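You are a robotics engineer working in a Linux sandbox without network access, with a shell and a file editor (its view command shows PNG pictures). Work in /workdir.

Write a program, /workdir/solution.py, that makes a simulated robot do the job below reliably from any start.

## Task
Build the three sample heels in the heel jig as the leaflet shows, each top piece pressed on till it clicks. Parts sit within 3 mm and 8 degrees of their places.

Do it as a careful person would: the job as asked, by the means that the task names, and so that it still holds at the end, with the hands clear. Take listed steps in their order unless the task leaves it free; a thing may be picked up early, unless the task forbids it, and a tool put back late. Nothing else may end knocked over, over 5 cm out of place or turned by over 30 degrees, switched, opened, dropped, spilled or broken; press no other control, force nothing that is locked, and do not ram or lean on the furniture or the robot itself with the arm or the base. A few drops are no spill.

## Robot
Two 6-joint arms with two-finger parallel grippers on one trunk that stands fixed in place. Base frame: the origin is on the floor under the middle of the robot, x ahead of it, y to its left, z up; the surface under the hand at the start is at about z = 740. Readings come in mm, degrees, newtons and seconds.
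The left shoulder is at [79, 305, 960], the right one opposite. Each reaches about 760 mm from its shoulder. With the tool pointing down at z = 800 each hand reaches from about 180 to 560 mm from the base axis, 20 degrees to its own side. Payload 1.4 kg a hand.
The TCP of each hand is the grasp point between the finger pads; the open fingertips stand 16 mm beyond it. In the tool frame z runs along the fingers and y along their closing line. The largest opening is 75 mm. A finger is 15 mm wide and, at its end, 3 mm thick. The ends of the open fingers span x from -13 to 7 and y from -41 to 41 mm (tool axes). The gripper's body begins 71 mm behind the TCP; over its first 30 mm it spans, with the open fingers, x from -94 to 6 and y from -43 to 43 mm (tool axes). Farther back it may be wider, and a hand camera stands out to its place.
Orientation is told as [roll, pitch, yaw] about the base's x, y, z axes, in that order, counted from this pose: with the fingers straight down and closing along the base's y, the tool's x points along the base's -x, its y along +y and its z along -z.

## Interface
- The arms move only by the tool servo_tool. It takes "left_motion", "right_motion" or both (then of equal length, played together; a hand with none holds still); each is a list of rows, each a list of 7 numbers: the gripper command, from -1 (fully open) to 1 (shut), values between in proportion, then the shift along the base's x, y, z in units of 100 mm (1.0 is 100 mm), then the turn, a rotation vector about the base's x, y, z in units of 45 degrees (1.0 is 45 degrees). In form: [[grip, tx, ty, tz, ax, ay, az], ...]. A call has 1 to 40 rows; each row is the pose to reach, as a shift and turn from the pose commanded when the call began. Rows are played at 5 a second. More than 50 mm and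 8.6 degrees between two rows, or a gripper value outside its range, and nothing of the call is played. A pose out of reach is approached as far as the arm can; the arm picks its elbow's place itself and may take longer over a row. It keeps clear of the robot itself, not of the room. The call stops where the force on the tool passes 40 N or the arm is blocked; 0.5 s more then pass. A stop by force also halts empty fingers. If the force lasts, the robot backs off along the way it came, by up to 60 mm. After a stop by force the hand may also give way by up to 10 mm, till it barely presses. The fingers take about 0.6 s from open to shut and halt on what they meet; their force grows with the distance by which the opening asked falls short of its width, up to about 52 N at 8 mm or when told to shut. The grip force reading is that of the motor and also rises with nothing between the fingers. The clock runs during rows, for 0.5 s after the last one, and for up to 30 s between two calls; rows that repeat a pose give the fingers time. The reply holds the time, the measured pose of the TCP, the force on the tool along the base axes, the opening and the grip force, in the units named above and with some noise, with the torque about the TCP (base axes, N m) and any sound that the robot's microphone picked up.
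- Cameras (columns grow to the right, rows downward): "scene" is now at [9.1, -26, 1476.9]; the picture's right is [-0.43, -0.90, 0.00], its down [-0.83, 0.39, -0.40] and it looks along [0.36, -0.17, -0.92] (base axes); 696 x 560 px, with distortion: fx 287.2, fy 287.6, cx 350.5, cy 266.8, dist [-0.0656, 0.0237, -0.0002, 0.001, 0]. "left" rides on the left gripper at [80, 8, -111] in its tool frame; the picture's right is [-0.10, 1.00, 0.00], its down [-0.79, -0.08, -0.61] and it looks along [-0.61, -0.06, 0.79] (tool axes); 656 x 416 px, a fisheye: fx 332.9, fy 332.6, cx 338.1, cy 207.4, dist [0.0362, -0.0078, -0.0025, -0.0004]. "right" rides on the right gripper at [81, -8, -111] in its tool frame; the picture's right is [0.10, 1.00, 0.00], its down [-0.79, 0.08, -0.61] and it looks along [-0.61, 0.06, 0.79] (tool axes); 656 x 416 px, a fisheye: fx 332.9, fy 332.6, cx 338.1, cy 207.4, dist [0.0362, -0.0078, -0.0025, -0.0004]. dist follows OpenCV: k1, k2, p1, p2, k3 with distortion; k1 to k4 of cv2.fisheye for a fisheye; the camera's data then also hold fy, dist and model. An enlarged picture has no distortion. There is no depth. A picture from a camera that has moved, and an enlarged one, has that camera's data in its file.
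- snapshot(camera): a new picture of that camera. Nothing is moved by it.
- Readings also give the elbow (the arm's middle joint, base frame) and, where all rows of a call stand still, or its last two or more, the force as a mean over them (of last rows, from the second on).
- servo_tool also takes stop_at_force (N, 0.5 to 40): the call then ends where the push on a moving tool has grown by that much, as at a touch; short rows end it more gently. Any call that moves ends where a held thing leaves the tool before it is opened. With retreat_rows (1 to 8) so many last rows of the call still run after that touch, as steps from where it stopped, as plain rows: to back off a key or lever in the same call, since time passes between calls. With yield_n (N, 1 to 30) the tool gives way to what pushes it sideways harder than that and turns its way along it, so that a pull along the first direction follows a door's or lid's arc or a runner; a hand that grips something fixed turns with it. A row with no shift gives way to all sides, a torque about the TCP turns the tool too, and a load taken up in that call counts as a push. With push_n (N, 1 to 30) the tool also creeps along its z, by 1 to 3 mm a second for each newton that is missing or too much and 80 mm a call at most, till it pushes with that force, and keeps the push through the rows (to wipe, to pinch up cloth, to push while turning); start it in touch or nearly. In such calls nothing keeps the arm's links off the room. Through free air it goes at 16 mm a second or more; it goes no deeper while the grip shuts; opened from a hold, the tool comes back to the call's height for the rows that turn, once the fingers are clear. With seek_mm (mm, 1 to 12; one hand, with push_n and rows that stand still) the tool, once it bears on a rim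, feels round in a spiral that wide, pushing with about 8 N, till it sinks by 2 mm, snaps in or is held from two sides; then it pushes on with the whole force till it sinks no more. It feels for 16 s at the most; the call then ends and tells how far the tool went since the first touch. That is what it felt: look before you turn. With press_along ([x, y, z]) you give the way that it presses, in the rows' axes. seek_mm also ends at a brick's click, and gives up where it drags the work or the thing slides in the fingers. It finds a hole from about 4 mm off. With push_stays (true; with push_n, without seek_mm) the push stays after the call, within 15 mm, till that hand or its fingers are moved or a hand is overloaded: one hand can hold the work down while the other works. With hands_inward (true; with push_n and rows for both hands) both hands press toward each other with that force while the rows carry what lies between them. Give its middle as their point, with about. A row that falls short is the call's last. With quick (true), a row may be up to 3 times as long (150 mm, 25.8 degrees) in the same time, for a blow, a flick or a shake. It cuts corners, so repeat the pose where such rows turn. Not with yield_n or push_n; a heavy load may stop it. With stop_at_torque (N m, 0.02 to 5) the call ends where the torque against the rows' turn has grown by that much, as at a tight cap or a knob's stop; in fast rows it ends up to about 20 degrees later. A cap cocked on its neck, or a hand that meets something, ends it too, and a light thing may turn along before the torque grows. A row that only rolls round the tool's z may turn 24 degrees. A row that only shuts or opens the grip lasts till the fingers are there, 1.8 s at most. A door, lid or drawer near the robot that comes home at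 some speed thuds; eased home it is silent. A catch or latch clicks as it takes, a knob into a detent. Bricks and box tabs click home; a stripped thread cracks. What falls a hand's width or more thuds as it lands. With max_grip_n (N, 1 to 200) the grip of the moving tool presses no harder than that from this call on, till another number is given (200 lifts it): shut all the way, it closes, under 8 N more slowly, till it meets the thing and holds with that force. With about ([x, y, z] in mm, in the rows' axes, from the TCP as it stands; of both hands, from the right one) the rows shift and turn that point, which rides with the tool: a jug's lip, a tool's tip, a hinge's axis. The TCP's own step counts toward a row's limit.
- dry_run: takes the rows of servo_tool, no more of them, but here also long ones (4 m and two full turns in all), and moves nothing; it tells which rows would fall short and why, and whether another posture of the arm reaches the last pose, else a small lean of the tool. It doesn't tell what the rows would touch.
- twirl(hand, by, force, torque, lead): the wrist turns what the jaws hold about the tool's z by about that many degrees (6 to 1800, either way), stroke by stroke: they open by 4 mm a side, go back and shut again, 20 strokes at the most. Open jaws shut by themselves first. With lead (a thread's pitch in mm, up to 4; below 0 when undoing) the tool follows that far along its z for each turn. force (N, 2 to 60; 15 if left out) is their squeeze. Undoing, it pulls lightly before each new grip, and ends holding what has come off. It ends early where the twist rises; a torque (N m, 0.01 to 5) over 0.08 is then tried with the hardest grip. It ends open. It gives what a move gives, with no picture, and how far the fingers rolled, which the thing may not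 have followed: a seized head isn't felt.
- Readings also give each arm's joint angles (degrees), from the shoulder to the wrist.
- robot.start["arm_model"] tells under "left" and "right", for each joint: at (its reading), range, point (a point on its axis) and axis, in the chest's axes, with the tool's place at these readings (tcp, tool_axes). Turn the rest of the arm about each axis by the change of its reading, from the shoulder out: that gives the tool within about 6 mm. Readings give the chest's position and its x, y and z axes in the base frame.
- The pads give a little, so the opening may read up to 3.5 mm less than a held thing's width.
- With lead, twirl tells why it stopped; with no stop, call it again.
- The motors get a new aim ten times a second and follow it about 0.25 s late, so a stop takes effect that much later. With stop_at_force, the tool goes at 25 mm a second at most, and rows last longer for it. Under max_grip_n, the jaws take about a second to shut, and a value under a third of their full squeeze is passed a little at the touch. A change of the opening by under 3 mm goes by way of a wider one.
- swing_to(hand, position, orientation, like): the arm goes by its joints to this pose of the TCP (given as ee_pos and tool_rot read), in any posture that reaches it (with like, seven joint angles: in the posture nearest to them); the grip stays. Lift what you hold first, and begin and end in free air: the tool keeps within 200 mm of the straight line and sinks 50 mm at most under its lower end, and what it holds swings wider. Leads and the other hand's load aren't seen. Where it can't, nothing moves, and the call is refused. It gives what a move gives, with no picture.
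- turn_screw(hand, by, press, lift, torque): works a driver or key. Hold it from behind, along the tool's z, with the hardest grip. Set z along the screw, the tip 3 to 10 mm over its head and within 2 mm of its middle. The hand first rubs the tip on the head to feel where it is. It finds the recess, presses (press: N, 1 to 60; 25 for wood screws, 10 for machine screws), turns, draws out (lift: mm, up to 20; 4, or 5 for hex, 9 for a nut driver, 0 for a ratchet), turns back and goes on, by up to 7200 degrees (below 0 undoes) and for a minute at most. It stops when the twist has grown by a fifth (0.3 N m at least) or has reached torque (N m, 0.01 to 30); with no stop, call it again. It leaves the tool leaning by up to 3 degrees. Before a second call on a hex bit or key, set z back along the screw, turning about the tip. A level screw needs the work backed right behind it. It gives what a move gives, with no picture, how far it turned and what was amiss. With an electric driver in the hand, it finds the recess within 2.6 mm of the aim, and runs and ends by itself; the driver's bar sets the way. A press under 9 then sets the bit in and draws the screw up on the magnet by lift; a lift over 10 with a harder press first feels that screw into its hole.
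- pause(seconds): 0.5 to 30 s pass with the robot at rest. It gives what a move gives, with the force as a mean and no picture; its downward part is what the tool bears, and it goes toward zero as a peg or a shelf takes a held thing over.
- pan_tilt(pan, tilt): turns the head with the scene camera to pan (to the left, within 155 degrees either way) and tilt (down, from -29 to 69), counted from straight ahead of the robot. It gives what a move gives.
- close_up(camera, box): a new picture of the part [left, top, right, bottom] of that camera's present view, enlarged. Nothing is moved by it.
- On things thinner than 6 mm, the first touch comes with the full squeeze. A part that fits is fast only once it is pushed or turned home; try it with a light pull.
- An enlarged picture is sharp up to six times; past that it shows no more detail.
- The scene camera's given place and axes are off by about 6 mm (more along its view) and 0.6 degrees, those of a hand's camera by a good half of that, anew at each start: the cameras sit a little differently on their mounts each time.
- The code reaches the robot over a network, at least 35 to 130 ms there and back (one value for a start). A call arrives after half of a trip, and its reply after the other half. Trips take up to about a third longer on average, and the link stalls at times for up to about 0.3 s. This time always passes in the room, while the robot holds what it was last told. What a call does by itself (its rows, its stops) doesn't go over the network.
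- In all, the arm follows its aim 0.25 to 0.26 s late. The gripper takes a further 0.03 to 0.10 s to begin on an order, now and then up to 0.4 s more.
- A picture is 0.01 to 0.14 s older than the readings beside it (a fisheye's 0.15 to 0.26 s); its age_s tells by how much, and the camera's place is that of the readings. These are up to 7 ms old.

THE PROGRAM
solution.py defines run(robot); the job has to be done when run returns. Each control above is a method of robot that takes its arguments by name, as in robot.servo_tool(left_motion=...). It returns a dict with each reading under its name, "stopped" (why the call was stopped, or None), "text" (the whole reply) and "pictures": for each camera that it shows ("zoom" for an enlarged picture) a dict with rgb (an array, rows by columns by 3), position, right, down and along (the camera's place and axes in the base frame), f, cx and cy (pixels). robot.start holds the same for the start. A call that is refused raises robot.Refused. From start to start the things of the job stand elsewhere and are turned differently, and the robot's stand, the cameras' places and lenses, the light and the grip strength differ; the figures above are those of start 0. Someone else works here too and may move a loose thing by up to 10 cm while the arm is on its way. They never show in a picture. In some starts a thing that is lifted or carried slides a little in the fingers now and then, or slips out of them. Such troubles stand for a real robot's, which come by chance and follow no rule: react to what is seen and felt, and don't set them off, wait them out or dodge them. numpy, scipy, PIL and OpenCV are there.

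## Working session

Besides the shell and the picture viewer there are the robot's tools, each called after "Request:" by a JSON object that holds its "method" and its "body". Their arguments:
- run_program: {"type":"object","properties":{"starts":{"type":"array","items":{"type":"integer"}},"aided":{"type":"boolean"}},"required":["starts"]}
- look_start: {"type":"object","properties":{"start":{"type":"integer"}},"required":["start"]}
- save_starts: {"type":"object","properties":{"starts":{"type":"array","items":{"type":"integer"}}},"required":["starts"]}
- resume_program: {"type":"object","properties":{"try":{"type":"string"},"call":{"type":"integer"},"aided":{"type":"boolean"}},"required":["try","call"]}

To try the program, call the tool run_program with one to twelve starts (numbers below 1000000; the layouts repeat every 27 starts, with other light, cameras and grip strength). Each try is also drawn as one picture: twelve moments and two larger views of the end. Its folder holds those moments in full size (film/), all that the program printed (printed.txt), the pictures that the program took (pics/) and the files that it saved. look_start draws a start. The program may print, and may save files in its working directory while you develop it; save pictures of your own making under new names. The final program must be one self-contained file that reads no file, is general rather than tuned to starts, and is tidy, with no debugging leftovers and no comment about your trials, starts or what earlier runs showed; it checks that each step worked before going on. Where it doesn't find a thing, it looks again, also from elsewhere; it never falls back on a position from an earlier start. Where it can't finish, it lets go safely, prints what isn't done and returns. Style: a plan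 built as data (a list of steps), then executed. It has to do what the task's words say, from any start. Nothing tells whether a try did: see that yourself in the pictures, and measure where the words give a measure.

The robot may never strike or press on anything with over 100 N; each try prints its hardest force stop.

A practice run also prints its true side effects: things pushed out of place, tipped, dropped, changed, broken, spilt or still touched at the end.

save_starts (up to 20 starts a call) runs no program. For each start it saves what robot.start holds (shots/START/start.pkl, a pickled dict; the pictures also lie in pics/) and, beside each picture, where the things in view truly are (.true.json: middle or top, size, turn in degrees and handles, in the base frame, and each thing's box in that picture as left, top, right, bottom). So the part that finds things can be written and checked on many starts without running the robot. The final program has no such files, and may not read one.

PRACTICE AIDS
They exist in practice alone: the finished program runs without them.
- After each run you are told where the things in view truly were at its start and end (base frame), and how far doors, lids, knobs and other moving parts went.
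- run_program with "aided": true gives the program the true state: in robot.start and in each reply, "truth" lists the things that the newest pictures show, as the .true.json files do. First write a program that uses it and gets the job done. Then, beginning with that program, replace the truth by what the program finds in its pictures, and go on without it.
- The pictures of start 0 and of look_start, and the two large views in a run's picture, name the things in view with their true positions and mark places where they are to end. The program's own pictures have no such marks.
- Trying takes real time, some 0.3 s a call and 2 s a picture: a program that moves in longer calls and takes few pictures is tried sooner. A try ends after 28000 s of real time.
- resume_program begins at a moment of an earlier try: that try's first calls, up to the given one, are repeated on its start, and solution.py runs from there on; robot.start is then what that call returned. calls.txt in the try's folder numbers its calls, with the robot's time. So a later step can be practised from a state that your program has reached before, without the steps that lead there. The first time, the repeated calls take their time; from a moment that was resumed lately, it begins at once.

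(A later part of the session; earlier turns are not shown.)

```bash
cd /workdir/dev && cat src/70_job.py
```

```text
# ------------------------------------------------------------------------------------------ job

PARKED = {'left': hand_pose((150, 520, 935), 60, 0), 'right': hand_pose((150, -520, 935), -60, 0)}
# Where each hand's camera goes to search the table: x and y of the left hand, mirrored for the right.
LOOKOUTS = [(430, 60), (560, 200), (330, 120), (330, 400), (520, 460)]
TROUBLES_A_STEP, MOVES_A_STEP, TRIES_AT_ENTRY = 5, 16, 12
# The play of a seat in its pocket (z, x, y, yaw) and of a lift on its pins (x, y, yaw).
SEAT_PLAY, LIFT_PLAY = (0.25, 0.7, 0.7, 1.0), (0.3, 0.3, 1.5)
# How far above a held part's bottom the fingertips have to be for it to go into its place.
LOWEST_TIPS = {'seat': 3.0, 'thread': -2.5, 'cap': -0.3}
# How far below the pocket's rim or the pins' tips a part's bottom is once it has gone in.
SUNK = {'seat': 2.2, 'thread': 3.0, 'cap': 1.8}
# How a part may have slid in the fingers (x, pitch, yaw); each is tried unless a fit so good has been found.
SLIPS = [(0, 0, 0, 1), (3, 0, 0, 0.96), (-3, 0, 0, 0.96),
         (0, 0, 15, 0.72), (0, 0, -15, 0.72), (0, 15, 0, 0.72), (0, -15, 0, 0.72)]
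# Where a part's place may truly be, from where it is seen.
AIMS = np.array(list(product(np.arange(-4, 4.1, 0.25), np.arange(-2.5, 2.6, 0.25))))


def hover_over(hand, height):
    """A pose above this one, drawn back as far as the camera needs to see what is under the fingers."""
    return pose((*(-45 * hand[:2, 2]), height)) @ hand


def bounds(form, place, growth=1.0):
    return moved(place, column(growth * form.outline, 0, form.top))


class Job:
    def __init__(self, robot):
        self.robot = robot
        self.arms = {side: Arm(robot, side) for side in SIDES}
        self.bench = Bench()
        self.router = Router(self.bench, self.arms)

    # Finding things

    def park(self, arm):
        if not arm.parked:
            arm.opening = arm.opening if arm.load else WIDEST
            arm.travel(PARKED[arm.side], self.bench.floor)
            arm.parked = True

    def take_arm(self, side):
        for arm in self.arms.values():
            if arm.side != side:
                self.park(arm)
        return self.arms[side]

    def survey(self):
        """Finds the jig and the loose parts with the head camera; the hand cameras search for what it misses."""
        for arm in self.arms.values():
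            self.park(arm)
        self.robot.pan_tilt(pan=0, tilt=58)
        self.robot.pause(seconds=0.5)
        overview = Picture(self.robot.snapshot(camera='scene')['pictures']['scene'])

        def zoom(points):
            box = overview.box(moved(inverse(overview.pose), points), 0)
            return Picture(self.robot.close_up(camera='scene', box=box)['pictures']['zoom'])

        if self.bench.jig is None:
            self.bench.find_jig(overview, zoom)
        self.bench.loose = [part for part in self.bench.loose if part.pose[2, 3] > PLATE]
        self.bench.find_parts([(zoom(rectangle(*tile, TABLE)), tile) for tile in TILES], 1.0)
        for side, (x, y) in product(SIDES, LOOKOUTS):
            if self.bench.missing():
                y *= np.sign(ARM_FOOT[side][1])
                arm = self.take_arm(side)
                arm.travel(hand_pose((x, y, 900), np.degrees(np.arctan2(y - ARM_FOOT[side][1], x)), 0), self.bench.floor)
                self.bench.find_parts([(arm.look(), ((x - 150, y - 190), (x + 210, y + 190)))], 10.0)
        if not os.path.exists('bench.pkl'): pickle.dump((self.bench.jig, self.bench.bare.astype(np.float16), self.bench.far_from_fixtures.astype(np.float16), [(p.form.name, p.pose) for p in self.bench.loose]), open('bench.pkl', 'wb'))  #dev

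    def sight(self, arm, part):
        """Looks at a loose part, and learns from it where the hand is."""
        form, doubt = part.form, np.hypot(arm.doubt[0], part.doubt)
        picture = arm.look(bounds(form, part.pose, 1 + doubt / 10))
        heels = [(other.form, arm.camera() @ other.pose) for other in self.bench.built()]
        DEV['tag'] = 'sight ' + form.name  #dev
        found = fit(picture, lambda x: [(form, arm.camera(x[:6]) @ part.pose @ lying(0, 0, x[6]))],
                    (doubt, doubt, *arm.doubt[2:], 1.5 + 0.4 * part.doubt), arm.screens() + heels)
        dev_dump(picture, 'sight', form, arm.camera() @ part.pose, arm.camera(found.values[:6]) @ part.pose @ lying(0, 0, found.values[6]), arm.gap, inverse(arm.mount), found.quality)  #dev
        note('sight', form.name, found.values, found.quality, found.count)  #dev
        if found.quality < 0.65:
            raise Trouble(f'the {form.name} is not where it was')
        share = 1.0 if length(found.values[:2]) > 3 * doubt else (part.doubt / doubt)**2
        shift = np.r_[share * found.values[:2], 0]
        arm.correct(found.values[:6] - np.r_[shift, 0, 0, 0])
        part.pose, part.doubt = pose(-shift) @ part.pose @ lying(0, 0, found.values[6]), 1.0

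    def sight_load(self, arm, picture):
        """Finds how the part sits between the fingers."""
        load, seen, best = arm.load, inverse(arm.mount), Fit(None, 0.0, 0)
        DEV['tag'] = 'load'  #dev
        for shift, pitch, yaw, good_enough in SLIPS:
            if best.quality < good_enough and arm.holds():
                guess = load.pose @ pose((shift, 0, 0), (0, pitch, yaw))
                found = fit(picture, lambda x: [(load.form, seen @ guess @ pose(x[:3], x[3:]))],
                            (3, 3, 2, 2, 4, 5), arm.screens()[:1])
                dev_dump(picture, 'load', load.form, seen @ guess, seen @ guess @ pose(found.values[:3], found.values[3:]), arm.gap, seen, found.quality)  #dev
                note('load', shift, pitch, yaw, found.values, found.quality, found.count, 'gap', arm.gap)  #dev
                if found.quality > best.quality:
                    best = found._replace(values=guess @ pose(found.values[:3], found.values[3:]))
        if best.quality < 0.5:
            raise Trouble(f'the {load.form.name} is not in the fingers as it should be')
        load.pose = best.values

    def sight_pocket(self, arm, pocket):
        """Looks at a pocket, its stack and the hand's load, and learns where the hand is."""
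        bench, stack = self.bench, self.bench.stacks[pocket]
        middle = np.array(POCKETS[pocket])
        points = [moved(bench.jig, rectangle(middle - (32 if stack else 52, 34), middle + (40, 34), 0))]
        points += [bounds(part.form, bench.jig @ part.pose, 0.5) for part in stack[:1]]
        points += [bounds(arm.load.form, arm.load_pose())] if arm.load else []
        picture = arm.look(np.vstack(points), 4 * arm.doubt[0] + 6)
        if arm.load:
            self.sight_load(arm, picture)

        def bodies(x):
            jig = arm.camera(x[:6]) @ bench.jig
            seat = nudged(jig @ lying(*middle, 0, POCKET_FLOOR + x[6]), x[7:10])
            return [(JIG, jig)] + [(part.form, nudged(seat @ layer(n), x[7 + 3 * n:]) if n else seat)
                                   for n, part in enumerate(stack)]

        neighbours = [(part.form, arm.camera() @ part.pose) for part in bench.built(but=pocket)]
        DEV['tag'] = 'pocket ' + pocket  #dev
        found = fit(picture, bodies, (*arm.doubt, *SEAT_PLAY, *LIFT_PLAY * len(stack[1:])), arm.screens() + neighbours)
        note('pocket', pocket, found.values[:10], found.quality, found.count)  #dev
        if found.quality < 0.5:
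            raise Trouble(f'the {pocket} pocket was not seen')
        back = inverse(arm.camera(found.values[:6]) @ bench.jig)
        for part, (_, place) in zip(stack, bodies(found.values)[1:]):
            part.pose = back @ place
        arm.correct(found.values[:6])
        if stack: note('  stack', *[np.r_[p.pose[:3, 3], yaw_of(p.pose)] for p in stack])  #dev
        return picture

    def misfit(self, arm, pocket):
        """Looks how the load stands to its place in the pocket: its pose, seen from there."""
        self.sight_pocket(arm, pocket)
        return inverse(self.bench.jig @ self.bench.place_for(pocket)) @ arm.load_pose()

    # Handling parts

    def approach(self, arm, part, grasp):
        """Brings the open fingers close over their places on a loose part."""
        form = part.form
        arm.opening = grasp.opening
        arm.travel(hover_over(part.pose @ grasp.pose, max(55, form.top + 30)), self.bench.floor)
        if not arm.measured and grasp.width:
            arm.measure_mount()
        self.sight(arm, part)
        heights = (form.top + 22, form.height + 8)
        for _ in range(4):
            arm.move(*(raised(part.pose @ grasp.pose, height) for height in heights))
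            self.sight(arm, part)
            miss = (inverse(part.pose @ grasp.pose) @ raised(arm.true_pose(), -heights[-1]))[:3, 3]
            if abs(miss[1]) < np.clip((grasp.opening - grasp.width) / 4, 2, 3.5) and length(miss) < 6:
                return
            heights = heights[-1:]

    def pick(self, arm, part, grasp):
        form = part.form
        self.approach(arm, part, grasp)
        target = moved(part.pose @ grasp.pose, PAD)
        for _ in range(3):
            arm.lower(PAD, target)
            miss = moved(arm.true_pose(), PAD) - target
            if miss[2] < 1.2:
                break
        note(' DOWN', miss)  #dev
        if miss[2] > 3.5:
            raise Trouble(f'the fingers did not get down to the {form.name}')
        held = inverse(arm.true_pose()) @ part.pose
        held[1, 3] = inverse(grasp.pose)[1, 3]
        self.bench.loose.remove(part)
        arm.load, arm.grasp = Part(form, held), grasp
        for force in (GENTLE_GRIP, FULL_GRIP):
            arm.grip(0, force)
            if not grasp.width - 10 < arm.gap < grasp.width + 4:
                arm.load = None
                arm.grip(grasp.opening)
                raise Trouble(f'the fingers did not close on the {form.name}')

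    def draw(self, arm, part, route):
        """Draws a far part nearer with a fingertip."""
        way = (route.spot - part.pose)[:3, 3]
        self.approach(arm, part, route.grasp)
        arm.lower(TIP, moved(part.pose @ route.grasp.pose, TIP) - (0, 0, 4), touching=True)
        arm.wipe(TIP, 3 if part.form.pins else 2, way)
        arm.move(raised(arm.true_pose(), 30))
        self.survey()

    def release(self, arm, rise):
        """Stops pressing, lets go, and draws the open fingers up."""
        arm.load = None
        with suppress(Trouble):
            arm.press(PAD, 0)
        arm.grip(arm.gap + 14)
        arm.move(raised(arm.true_pose(), rise))

    def put_down(self, arm, spot):
        """Lowers the load onto a spot of the table until the hand feels it there, and lets go."""
        load = arm.load
        arm.travel(hover_over(spot @ arm.grasp.pose, 35), self.bench.floor)
        with suppress(Trouble):
            self.sight_load(arm, arm.look(bounds(load.form, arm.load_pose()), 25))
        arm.move(raised(spot @ arm.grasp.pose, 12))
        for depth in (5, 10, 15, 20):
            target = moved(spot @ arm.grasp.pose, PAD) - (0, 0, depth)
            arm.lower(PAD, target, touching=True)
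            if moved(arm.true_pose(), PAD)[2] > target[2] + 3:
                break
        place = arm.load_pose()
        note(' PUT', place[:3, 3], depth, tilt_of(place))  #dev
        self.bench.loose.append(Part(load.form, lying(*place[:2, 3], yaw_of(place), TABLE), arm.doubt[0]))
        self.release(arm, load.form.top + 15)

    def line_up(self, arm, step, height):
        """Brings the load level over its place in the pocket, at this height."""
        def goal(rise):
            return raised(self.bench.jig @ self.bench.place_for(step.pocket), rise) @ inverse(arm.load.pose)

        arm.travel(hover_over(goal(height), 16), self.bench.floor)
        self.sight_pocket(arm, step.pocket)
        tips = moved(inverse(arm.load.pose), Fingers(arm.gap).rings[:, 0].reshape(-1, 3))
        note(' TIPS', tips[:, 2].min(), tips.mean(0))  #dev
        if tips[:, 2].min() < LOWEST_TIPS[step.action]:
            raise Trouble(f'the {step.form.name} is held too low')
        for _ in range(4):
            arm.move(goal(height))
            off = self.misfit(arm, step.pocket)
            note(' OFF', off[:3, 3] - (0, 0, height), turn_of(off))  #dev
            if length(off[:2, 3]) < 5 and length(turn_of(off)) < 1.5:
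                return

    def enter(self, arm, step, entry):
        """Lowers the load, again and again with a better aim, till it goes in; then brings it home."""
        def has_sunk():
            note(' IN', attempt, off[:3, 3] - (0, 0, entry), turn_of(off), 'wish', wish)  #dev
            return arm.clicked or off[2, 3] < entry - SUNK[step.action] and length(off[:2, 3]) < 3.5

        odds, bias = (1 + length(AIMS / (0.8, 0.5))**2)**-2, np.zeros(2)
        for attempt in range(TRIES_AT_ENTRY):
            wish = AIMS[odds.argmax()]
            target = (self.bench.jig @ self.bench.place_for(step.pocket) @ (*wish, entry - 7, 1))[:3]
            arm.lower(arm.load.pose[:3, 3], target + (*bias, 0), run_up=18, touching=True)
            bias -= (0.8 if attempt < 2 else 0.5) * (arm.load_pose()[:3, 3] - target)[:2]
            off = self.misfit(arm, step.pocket)
            if not has_sunk() and length(off[:2, 3] - wish) < 1.4:
                arm.press(arm.load.pose[:3, 3], 5)
                off = self.misfit(arm, step.pocket)
                odds *= 1 - 0.85 * np.exp(-length(AIMS - off[:2, 3])**2)
            if has_sunk():
                if step.action != 'cap':
                    return self.slide_home(arm, step.pocket, off[2, 3])
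                if self.press_on(arm):
                    return None
            if length(turn_of(off)) > 4:
                self.line_up(arm, step, entry + 12)
        raise Trouble(f'the {step.form.name} did not go in')

    def slide_home(self, arm, pocket, height):
        for push in (3, 8, 14):
            if height > 2:
                arm.lower(arm.load.pose[:3, 3], arm.load_pose()[:3, 3] - (0, 0, height + push), touching=True)
                off = self.misfit(arm, pocket)
                height = off[2, 3]
                note(' HOME', off[:3, 3], turn_of(off))  #dev

    @staticmethod
    def press_on(arm):
        """Presses the top piece harder and harder, and tells whether it has clicked."""
        for force in (6, 10, 15):
            if not arm.clicked:
                arm.press(arm.load.pose[:3, 3], force)
        if not arm.clicked: note('!! NO CLICK')  #dev
        return arm.clicked

    def check(self, arm, pocket):
        """Looks whether the part that was let go last lies in its place; if not, it counts as loose."""
        stack = self.bench.stacks[pocket]
        part = stack[-1]
        picture = self.sight_pocket(arm, pocket)
        place = self.bench.jig @ part.pose
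        DEV['tag'] = 'check'  #dev
        found = fit(picture, lambda x: [(part.form, arm.camera() @ place @ pose(x[:3], x[3:]))], (2, 2, 3, 3, 3, 2),
                    arm.screens() + [(other.form, arm.camera() @ self.bench.jig @ other.pose) for other in stack[:-1]])
        note(' CHECK', found.values, found.quality, found.count)  #dev
        if found.quality > 0.6 and (length(found.values[:3]) > 3 or length(found.values[3:]) > 5):
            self.bench.loose.append(Part(stack.pop().form, place @ pose(found.values[:3], found.values[3:])))
            raise Trouble(f'the {part.form.name} does not lie in its place')

    def insert(self, arm, step):
        pocket, stack = step.pocket, self.bench.stacks[step.pocket]
        entry = stack[0].form.pins + (stack[0].pose - self.bench.place_for(pocket))[2, 3] if stack else RIM
        self.line_up(arm, step, entry + 12)
        arm.clicked = False
        try:
            self.enter(arm, step, entry)
        except Trouble:
            # A top piece that has clicked must be let go, or the whole heel would be lifted with it.
            if not arm.clicked:
                raise
        stack.append(Part(step.form, self.bench.place_for(pocket)))
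        self.release(arm, max(entry, step.form.top) + 12)
        if not arm.clicked:
            self.check(arm, pocket)

    # Steps

    def next_move(self, step):
        """The part to move next for this step, with its route; nothing if the step is done."""
        if step.action == 'fetch':
            moves = (self.router.next_move([part], pocket_of(part.form), direct=False) for part in self.router.shut_in())
            return next((move for move in moves if move[1]), None)
        if any(part.form is step.form for part in self.bench.stacks[step.pocket]):
            return None
        parts = [part for part in self.bench.loose if part.form is step.form]
        part, route = self.router.next_move(parts, step.pocket)
        if not route:
            raise Trouble(f'the {step.form.name} is out of reach' if parts else f'the {step.form.name} was not found')
        return part, route

    def let_go(self, arm):
        """Frees the hand: what it holds is put down on a free spot."""
        if arm.load and arm.holds():
            form, things = arm.load.form, self.bench.around()
            route = self.router.detour([Route(0.0, arm.side, arm.grasp)], self.router.finishes(form, pocket_of(form)), things)
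            if not route:
                raise Trouble(f'there is no free spot for the {form.name}')
            self.put_down(arm, route.spot)
        arm.load = None

    def recover(self):
        for arm in self.arms.values():
            if not arm.parked:
                self.router.failures[arm.side].append(arm.goal)
            self.let_go(arm)
            arm.forget()
        self.survey()

    def carry_out(self, step):
        """Moves parts till the step is done, and starts afresh after a trouble. Tells whether it was done."""
        troubles, unsure = 0, self.bench.jig is None
        self.router.failures = {side: [] for side in SIDES}
        for _ in range(MOVES_A_STEP):
            try:
                if unsure:
                    self.recover()
                move, unsure = self.next_move(step), False
                if not move:
                    return True
                part, route = move
                note('== STEP', 'HOOK' * route.hooked, step.action, step.pocket, part.form.name, route.side, yaw_of(route.grasp.pose @ FINGERS_DOWN), tilt_of(route.grasp.pose @ FINGERS_DOWN), part.pose[:2, 3], route.spot is not None and route.spot[:2, 3], route.cost, 't', self.arms[route.side].reply['t'])  #dev
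                arm = self.take_arm(route.side)
                if route.hooked:
                    self.draw(arm, part, route)
                elif route.spot is None:
                    self.pick(arm, part, route.grasp)
                    self.insert(arm, step)
                else:
                    self.pick(arm, part, route.grasp)
                    self.put_down(arm, route.spot)
            except (Trouble, self.robot.Refused) as trouble:
                print(f'Trouble: {trouble}.')
                note('!! TROUBLE', str(trouble))  #dev
                troubles, unsure = troubles + 1, True
                if troubles == TROUBLES_A_STEP:
                    break
        return False

    def stand_clear(self):
        for arm in self.arms.values():
            for _ in range(3):
                with suppress(Trouble, self.robot.Refused):
                    self.let_go(arm)
                    self.park(arm)


def run(robot):
    job = Job(robot)
    left = list(PLAN)
    while left and (job.carry_out(left[0]) or left[0].action == 'fetch'):
        del left[0]
    job.stand_clear()
    for step in left:
        print(f'Not done: the {step.form.name} of the {step.pocket} heel.')
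    if not left:
        print('The three heels are built.')
```

```bash
cd /workdir/dev && cat src/35_leaflet.py src/50_bench.py src/60_routes.py
```

```text
# -------------------------------------------------------------------------------------- leaflet

LOW_SEAT = Form('low heel seat', 'black', 0, 14.05, pins=36.0)
MEDIUM_SEAT = Form('medium heel seat', 'grey', 0, 14.05, pins=44.0)
HIGH_SEAT = Form('high heel seat', 'orange', 0, 14.05, pins=52.0)
LARGE = Form('large lift', 'tan', 1, 7.7, holes=True)
MIDDLING = Form('middling lift', 'brown', 2, 7.7, holes=True)
SMALL = Form('small lift', 'cream', 3, 7.7, holes=True)
TINY = Form('tiny lift', 'red', 4, 7.7, holes=True)
BLACK_TOP = Form('black top piece', 'black', 3, 8.85)
GREY_TOP = Form('grey top piece', 'grey', 4, 8.85)
ORANGE_TOP = Form('orange top piece', 'orange', 5, 8.85)

Step = namedtuple('Step', 'action form pocket')
BUILDING = [
    Step('seat', LOW_SEAT, 'LOW'), Step('seat', MEDIUM_SEAT, 'MEDIUM'), Step('seat', HIGH_SEAT, 'HIGH'),
    Step('thread', LARGE, 'LOW'), Step('thread', LARGE, 'MEDIUM'), Step('thread', LARGE, 'HIGH'),
    Step('thread', MIDDLING, 'LOW'), Step('thread', MIDDLING, 'MEDIUM'), Step('thread', MIDDLING, 'HIGH'),
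    Step('thread', SMALL, 'MEDIUM'), Step('thread', SMALL, 'HIGH'),
    Step('thread', TINY, 'HIGH'),
    Step('cap', BLACK_TOP, 'LOW'), Step('cap', GREY_TOP, 'MEDIUM'), Step('cap', ORANGE_TOP, 'HIGH'),
]
# First of all, parts that the heels would shut in are fetched out from behind the jig.
PLAN = [Step('fetch', None, None)] + BUILDING


def layer(number):
    """The pose of the first, second or a later part on a seat, in the seat's frame."""
    return pose((0, 0, LOW_SEAT.height + LAYER * (number - 1)))


def pocket_of(form):
    return next(step.pocket for step in BUILDING if step.form is form)
# ---------------------------------------------------------------------------------------- bench

AREA_LOW, AREA_HIGH = np.array([120, -730]), np.array([900, 730])
TILES = [((x0, y0), (x1, y1)) for x0, x1 in ((140, 490), (410, 830))
         for y0, y1 in ((-710, -180), (-265, 265), (180, 710))]
# The robot's own mounting plate (its front, half width and top) and the radius of its shoulders.
STAND_FRONT, STAND_HALF, STAND_TOP, SHOULDER_RADIUS = 164.0, 440.0, 848.0, 64.0


@dataclass(eq=False)
class Part:
    """A part and its pose: in the base frame when loose, in the tool's when held, else in the jig's."""
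    form: Form
    pose: np.ndarray
    doubt: float = 1.0


def rectangle(low, high, z):
    return np.array([(x, y, z) for x in (low[0], high[0]) for y in (low[1], high[1])], float)


class Bench:
    """What is known of the table: the jig, its stacks, the loose parts and the room between them."""

    def __init__(self):
        self.jig, self.loose = None, []
        self.stacks = {pocket: [] for pocket in POCKETS}
        self.bare = self.far_from_fixtures = None

    def built(self, but=None):
        return [Part(part.form, self.jig @ part.pose)
                for pocket, stack in self.stacks.items() if pocket != but for part in stack]

    def around(self, *gone):
        """All that stands on the table but these parts."""
        return [Part(JIG, self.jig), *self.built(), *(part for part in self.loose if part not in gone)]

    def finished(self):
        """The parts as they will stand in the end."""
        future = Bench()
        future.jig = self.jig
        for _, form, pocket in BUILDING:
            future.stacks[pocket].append(Part(form, future.place_for(pocket)))
        return future.built()

    def missing(self):
        """The forms whose whereabouts are not known."""
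        forms = [step.form for step in BUILDING]
        for part in self.built() + self.loose:
            forms.remove(part.form)
        return forms

    def place_for(self, pocket):
        """Where the next part of this pocket goes, in the jig's frame."""
        stack = self.stacks[pocket]
        return stack[0].pose @ layer(len(stack)) if stack else lying(*POCKETS[pocket], 0, POCKET_FLOOR)

    def behind_jig(self, points):
        local = moved(inverse(self.jig), points)
        return (local[..., 0] > 0) & (local[..., 0] < 175) & (np.abs(local[..., 1]) < 160)

    def shadows(self):
        """Convex bodies round the jig and what stands in it."""
        bodies = [moved(self.jig, JIG.corners * (1.04, 1.02, 1))]
        return bodies + [moved(part.pose, column(1.1 * part.form.outline, 0, part.form.top)) for part in self.built()]

    def find_jig(self, overview, zoom):
        view = TopView(overview, AREA_LOW, AREA_HIGH)
        covered = (view.seen & ~view.table).astype(np.float32)
        score = cv2.blur(covered, (250, 90)) - 1.5 * cv2.blur(covered, (340, 160))
        score[~view.seen] = -9
        spot = AREA_LOW + np.unravel_index(cv2.blur(score + 0.5 * cv2.blur(covered, (250, 90)), (9, 9)).argmax(), score.shape)
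        _, rough = view.match(covered - view.table, JIG.corners + (0, 0, PLATE), spot, range(-30, 31, 2), 25)
        quality, jig = refined(zoom(rectangle(spot - (100, 190), spot + (100, 190), PLATE)), JIG, raised(rough, PLATE))
        note('jig', jig[:2, 3], yaw_of(jig), quality)  #dev
        if quality < 0.55:
            raise Trouble('the jig was not found')
        self.jig = jig
        self.map_table(view)

    def map_table(self, view):
        """Notes how far each point is inside the table's edge, and how far from the leaflet and the bin."""
        _, labels, stats, _ = cv2.connectedComponentsWithStats(view.table.astype(np.uint8), connectivity=4)
        cells = cv2.findNonZero((labels == 1 + stats[1:, cv2.CC_STAT_AREA].argmax()).astype(np.uint8))
        top = cv2.fillConvexPoly(np.zeros(labels.shape, np.uint8), cv2.convexHull(cells), 1)
        others = top & ~view.table & ~view.shadow(self.shadows()[0], AREA_LOW, labels.shape)
        others[:int(self.jig[0, 3] - AREA_LOW[0])] = 0
        fixtures = cv2.morphologyEx(others, cv2.MORPH_OPEN, np.ones((45, 95), np.uint8))
        self.far_from_fixtures = cv2.distanceTransform(1 - fixtures, cv2.DIST_L2, 5)
        self.bare = cv2.distanceTransform(top & ~fixtures, cv2.DIST_L2, 5)

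    def find_parts(self, pictures, doubt):
        """Adds to the loose parts the missing ones, each where it shows best."""
        seen = []
        for picture, (low, high) in pictures:
            view = TopView(picture, np.subtract(low, 30), np.add(high, 30), self.shadows())
            for form in dict.fromkeys(self.missing()):
                for score, place in view.sightings(form):
                    if self.lookup(self.bare, place[:3, 3]) > 10:
                        quality, place = refined(picture, form, place)
                        seen.append((score * quality, Part(form, place, doubt)))
        for score, part in sorted(seen, key=lambda entry: -entry[0]):
            apart = all(length((part.pose - other.pose)[:2, 3]) > 28 + 2 * doubt for other in self.loose)
            if score > 0.38 and apart and part.form in self.missing():
                self.loose.append(part)
                note('part', part.form.name, part.pose[:2, 3], yaw_of(part.pose), score)  #dev

    @staticmethod
    def lookup(table, points):
        cells = np.clip(points[..., :2] - AREA_LOW, 0, np.subtract(table.shape, 1)).astype(int)
        return table[cells[..., 0], cells[..., 1]]

    @staticmethod
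    def from_stand(points):
        return np.maximum(points[..., 0] - STAND_FRONT, np.abs(points[..., 1]) - STAND_HALF)

    def clearance(self, points, radii, things):
        """The least room between these balls and the things, the jig, the fixtures and the robot."""
        heights = points[..., 2]
        shoulders = np.hypot(points[..., 0] - ARM_FOOT['left'][0], np.abs(points[..., 1]) - ARM_FOOT['left'][1])
        robot = np.minimum(np.maximum(self.from_stand(points), heights - STAND_TOP), shoulders - SHOULDER_RADIUS)
        room = [radii + np.minimum(0.1 * (robot - radii), 1) + np.maximum(0.7 * (robot - radii - 15), 0) + 0.5,
                np.where(radii > 0, heights - TABLE, 99),
                self.lookup(self.far_from_fixtures, points) + 0.4 * np.maximum(heights - TABLE - 60, 0) - 8]
        for thing in things:
            local = moved(inverse(thing.pose), points)
            room.append(np.maximum(thing.form.distance(local), local[..., 2] - thing.form.height))
            if thing.form.pins:
                beside = length(np.maximum(np.abs(local[..., :2]) - (PIN_PLACES[1], 0), 0)) - PIN_RADIUS
                room.append(np.maximum(beside, local[..., 2] - thing.form.pins))
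        return (np.min(room, 0) - radii).min(-1)

    def floor(self, points, radii):
        """The height that a travelling hand keeps above, at each of these points."""
        over_stand = self.from_stand(points) - radii < 20
        if self.jig is None:
            return np.where(over_stand, STAND_TOP + 35, TABLE + 110)
        tallest_loose = TABLE + max([part.form.top for part in self.loose], default=10)
        tallest_built = max([part.pose[2, 3] + part.form.top for part in self.built()], default=PLATE + JIG.height)
        over_jig = JIG.distance(moved(inverse(self.jig), points)) - radii < 30
        level = np.where(over_jig, max(tallest_built, tallest_loose), tallest_loose) + 24
        return np.where(over_stand, STAND_TOP + 35, level)
# --------------------------------------------------------------------------------------- routes

Grasp = namedtuple('Grasp', 'pose width opening cost')
Route = namedtuple('Route', 'cost side grasp spot hooked', defaults=(None, False))
LEANS = (-25, -12, 0, 10, 18, 25, 30, 35, 40, 45, 48)
# The hand's yaw against the part's, and the risk of that grasp. Between 24 and 90 the part is squeezed out.
TURNS = {side * turn: risk for side in (1, -1)
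         for turn, risk in ((0, 0), (12, 8), (24, 20), (90, 1), (102, 9), (114, 22), (156, 28), (168, 10))} | {180: 0}
SPOTS = np.array([(x, y, TABLE) for x in range(280, 600, 30) for y in range(-555, 560, 30)])
SPOT_YAWS = np.arange(-180, 180, 15)
PAD, TIP = np.array([-1.0, 0.0, 13.0]), np.array([-1.0, 0.0, 16.0])
# Two hand poses are much the same if their entries differ by less than this.
ALIKE = np.array([[0.1, 0.1, 0.1, 50], [0.1, 0.1, 0.1, 50], [0.1, 0.1, 0.1, 130], [1, 1, 1, 1]])
REGRASP_COST, DETOUR_COST, FAILURE_COST, AWKWARD, RISKY, BLOCKED = 25.0, 90.0, 45.0, 24.0, 110.0, 1e4


@cache
def grasp_for(form, turn, lean):
    """The hand's pose in the part's frame. A seat is held high enough to clear its pocket's rim."""
    frame = lying(form.hub - 4, 0, turn)
    rim = moved(inverse(frame), np.vstack([form.rim.points, form.outline]))
    between = rim[np.abs(rim[:, 0]) < 8, 1]
    hand = hand_pose((0, 0, 0), 0, lean)
    lowest = moved(hand, Fingers(0).rings[0, 0])[:, 2].min()
    hand[:3, 3] = -moved(hand, PAD)[0], (between.max() + between.min()) / 2, (8.4 if form.pins else 1.3) - lowest
    width = np.ptp(between)
    cost = TURNS[turn] * max(1, lean / 20) + 0.15 * abs(lean - 10) + 0.6 * max(lean - 33, -lean, 0) + max(width - 60, 0)
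    return Grasp(frame @ hand, width, min(width + 16, WIDEST), cost)


def hook_for(form, turn, lean, spin):
    """The pose of a shut hand, lying on its side, with its tip behind the part, or on a seat before its pins."""
    frame, hand = lying(0, 0, turn), hand_pose((0, 0, 0), 0, lean) @ lying(0, 0, spin)
    ahead = moved(inverse(frame), form.outline)[:, 0]
    tip = (ahead.min() + 8, 0, form.height + 2) if form.pins else (ahead.max() + 9, 0, 5)
    hand[:3, 3] = tip - moved(hand, TIP)
    return Grasp(frame @ hand, 0.0, 2.0, 0.3 * lean)


def cheapest(routes):
    return min(filter(None, routes), key=lambda route: route.cost, default=None)


class Router:
    """Chooses the arm and the grasp for a part, and a spot to put it down on if it needs a new grasp."""

    def __init__(self, bench, arms):
        self.bench, self.arms, self.failures = bench, arms, {side: [] for side in SIDES}

    def strain(self, side, hands):
        """What it costs the arm to reach each of these poses, and to hover over it."""
        arm = self.arms[side]
        room = np.minimum(*(joint_room(arm.joints_at(raised(hands, lift), arm.usual)) for lift in (0, 45)))
        failures = sum((np.abs(hands - failed) < ALIKE).all((-1, -2)) for failed in self.failures[side])
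        return np.where(room > 4, 0.025 * np.maximum(32 - room, 0)**2 + 4 * np.maximum(11 - room, 0), BLOCKED) \
            + FAILURE_COST * failures

    def crowding(self, side, hands, opening, things):
        """What it costs to stand with the open hand so near to other things."""
        balls = hand_balls(side, opening)
        points = np.swapaxes(hands[..., :3, :3] @ balls[:, :3].T, -1, -2) + hands[..., None, :3, 3]
        room = self.bench.clearance(points, balls[:, 3], things)
        return np.where(room > 1, 0.3 * np.maximum(12 - room, 0)**2, BLOCKED)

    def holds(self, form, place, turns, things):
        """The arms and grasps that can hold the form at this place, as routes."""
        routes = []
        for side, turn, lean in product(SIDES, turns, LEANS):
            grasp = grasp_for(form, turn, lean)
            cost = grasp.cost + self.strain(side, place @ grasp.pose)
            if cost < BLOCKED:
                cost += self.crowding(side, place @ grasp.pose, grasp.opening, things)
                routes += [Route(cost, side, grasp)] if cost < BLOCKED else []
        return sorted(routes, key=lambda route: route.cost)

    def finishes(self, form, pocket, *gone):
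        """The arms and grasps that can set the form into its pocket, once these loose parts are gone."""
        things = [part for part in self.bench.loose if part not in gone] + self.bench.built(but=pocket)
        return self.holds(form, self.bench.jig @ self.bench.place_for(pocket), (0,), things)

    def free_places(self, things):
        """The poses in which a part may be put down, and what each costs for the lack of room round it."""
        room = self.bench.clearance(SPOTS[:, None], np.zeros(1), things)
        free = (room > 52) & (self.bench.lookup(self.bench.bare, SPOTS) > 70) & ~self.bench.behind_jig(SPOTS)
        places = np.array([lying(x, y, yaw, z) for x, y, z in SPOTS[free] for yaw in SPOT_YAWS])
        return places, np.repeat(0.03 * np.maximum(85 - room[free], 0)**2, len(SPOT_YAWS))

    def detour(self, starts, finishes, things):
        """The cheapest of these starts, with a spot from which one of the finishes can take the part."""
        places, tightness = self.free_places(things)
        if not starts or not len(places):
            return None
        midway = DETOUR_COST + 0.1 * length(places[:, :2, 3] - (360, 0))
        legs = [np.array([route.cost + self.strain(route.side, places @ route.grasp.pose) for route in routes])
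                .reshape(-1, len(places)) for routes in (starts, finishes)]

        def totals():
            return tightness + legs[0].min(0) + np.vstack([legs[1], midway]).min(0)

        chosen = np.argsort(totals())[:400]
        for costs, route in zip([*legs[0], *legs[1]], starts + finishes):
            open_to = chosen[costs[chosen] < BLOCKED]
            costs[open_to] += self.crowding(route.side, places[open_to] @ route.grasp.pose, route.grasp.opening, things)
        best = chosen[totals()[chosen].argmin()]
        route = starts[legs[0][:, best].argmin()]._replace(cost=totals()[best] + REGRASP_COST, spot=places[best])
        return route if route.cost < BLOCKED else None

    def hooks(self, part, things):
        """The ways to draw a far part nearer with a fingertip, as routes."""
        routes = []
        for side, skew, lean, spin, way in product(SIDES, range(-36, 37, 12), (35, 45, 50, 55, 60), (90, -90), (55, 30)):
            outward = part.pose[:2, 3] - ARM_FOOT[side][:2]
            yaw = np.degrees(np.arctan2(outward[1], outward[0])) + skew
            grasp = hook_for(part.form, yaw - yaw_of(part.pose), lean, spin)
            places = np.array([pose(-share * way * lying(0, 0, yaw)[:3, 0]) @ part.pose for share in (0, 0.5, 1)])
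            cost = grasp.cost + 0.2 * abs(skew) + 15 * (way < 50) + self.strain(side, places @ grasp.pose).max()
            swept = np.vstack([moved(place, part.form.outline) for place in places[1:]])
            if length(outward) > 590 and cost < BLOCKED and self.bench.clearance(swept, np.zeros(1), things) > 5:
                cost += self.crowding(side, raised(places @ grasp.pose, -2), grasp.opening, things).max()
                routes += [Route(cost, side, grasp, places[-1], True)] if cost < BLOCKED else []
        return routes

    def route(self, part, pocket, direct=True, without=None):
        """The next move for this part on its way to the pocket, or None."""
        things = self.bench.around(part, without)
        starts = self.holds(part.form, part.pose, TURNS, things)
        finishes = self.finishes(part.form, pocket, part, without)
        if direct and not finishes:
            return None
        if not starts or starts[0].cost > AWKWARD:
            hook = cheapest(self.hooks(part, things))
            if hook and (not starts or hook.cost < starts[0].cost + 15):
                return hook._replace(cost=hook.cost + 2 * REGRASP_COST)
        best = cheapest(start._replace(cost=start.cost + finish.cost - start.grasp.cost)
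                        for start, finish in product(starts, finishes)
                        if direct and start.side == finish.side and start.grasp is finish.grasp)
        if best and best.cost < REGRASP_COST + 10:
            return best
        things += [] if direct else [part, *self.bench.finished()]
        return cheapest([best, self.detour(starts[:12], finishes, things)])

    def next_move(self, parts, pocket, direct=True):
        """The best move for one of these parts, else for a part that is in its way: the part and its route."""
        moves = [(part, self.route(part, pocket, direct)) for part in parts]
        moves = [move for move in moves if move[1]]
        if min((route.cost for _, route in moves), default=BLOCKED) > RISKY:
            ends = np.array([self.bench.jig @ self.bench.place_for(pocket)] + [part.pose for part in parts])[:, :2, 3]
            near = [other for other in self.bench.loose if length(ends - other.pose[:2, 3]).min() < 180]
            for part, other in product(parts, near):
                freed = other is not part and self.route(part, pocket, direct, without=other)
                aside = freed and freed.cost < RISKY and self.route(other, pocket_of(other.form), direct=False)
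                if aside:
                    moves.append((other, aside._replace(cost=aside.cost + freed.cost)))
        return min(moves, key=lambda move: move[1].cost, default=(None, None))

    def shut_in(self):
        """The loose parts that will be hidden, or much harder to take, once the heels stand in the jig."""
        def least_cost(part, things):
            return min([route.cost for route in self.holds(part.form, part.pose, TURNS, things)], default=BLOCKED)

        jig = [Part(JIG, self.bench.jig)]
        return [part for part in self.bench.loose if self.bench.behind_jig(part.pose[:3, 3])
                or least_cost(part, jig + self.bench.finished()) > least_cost(part, jig) + 22]
```

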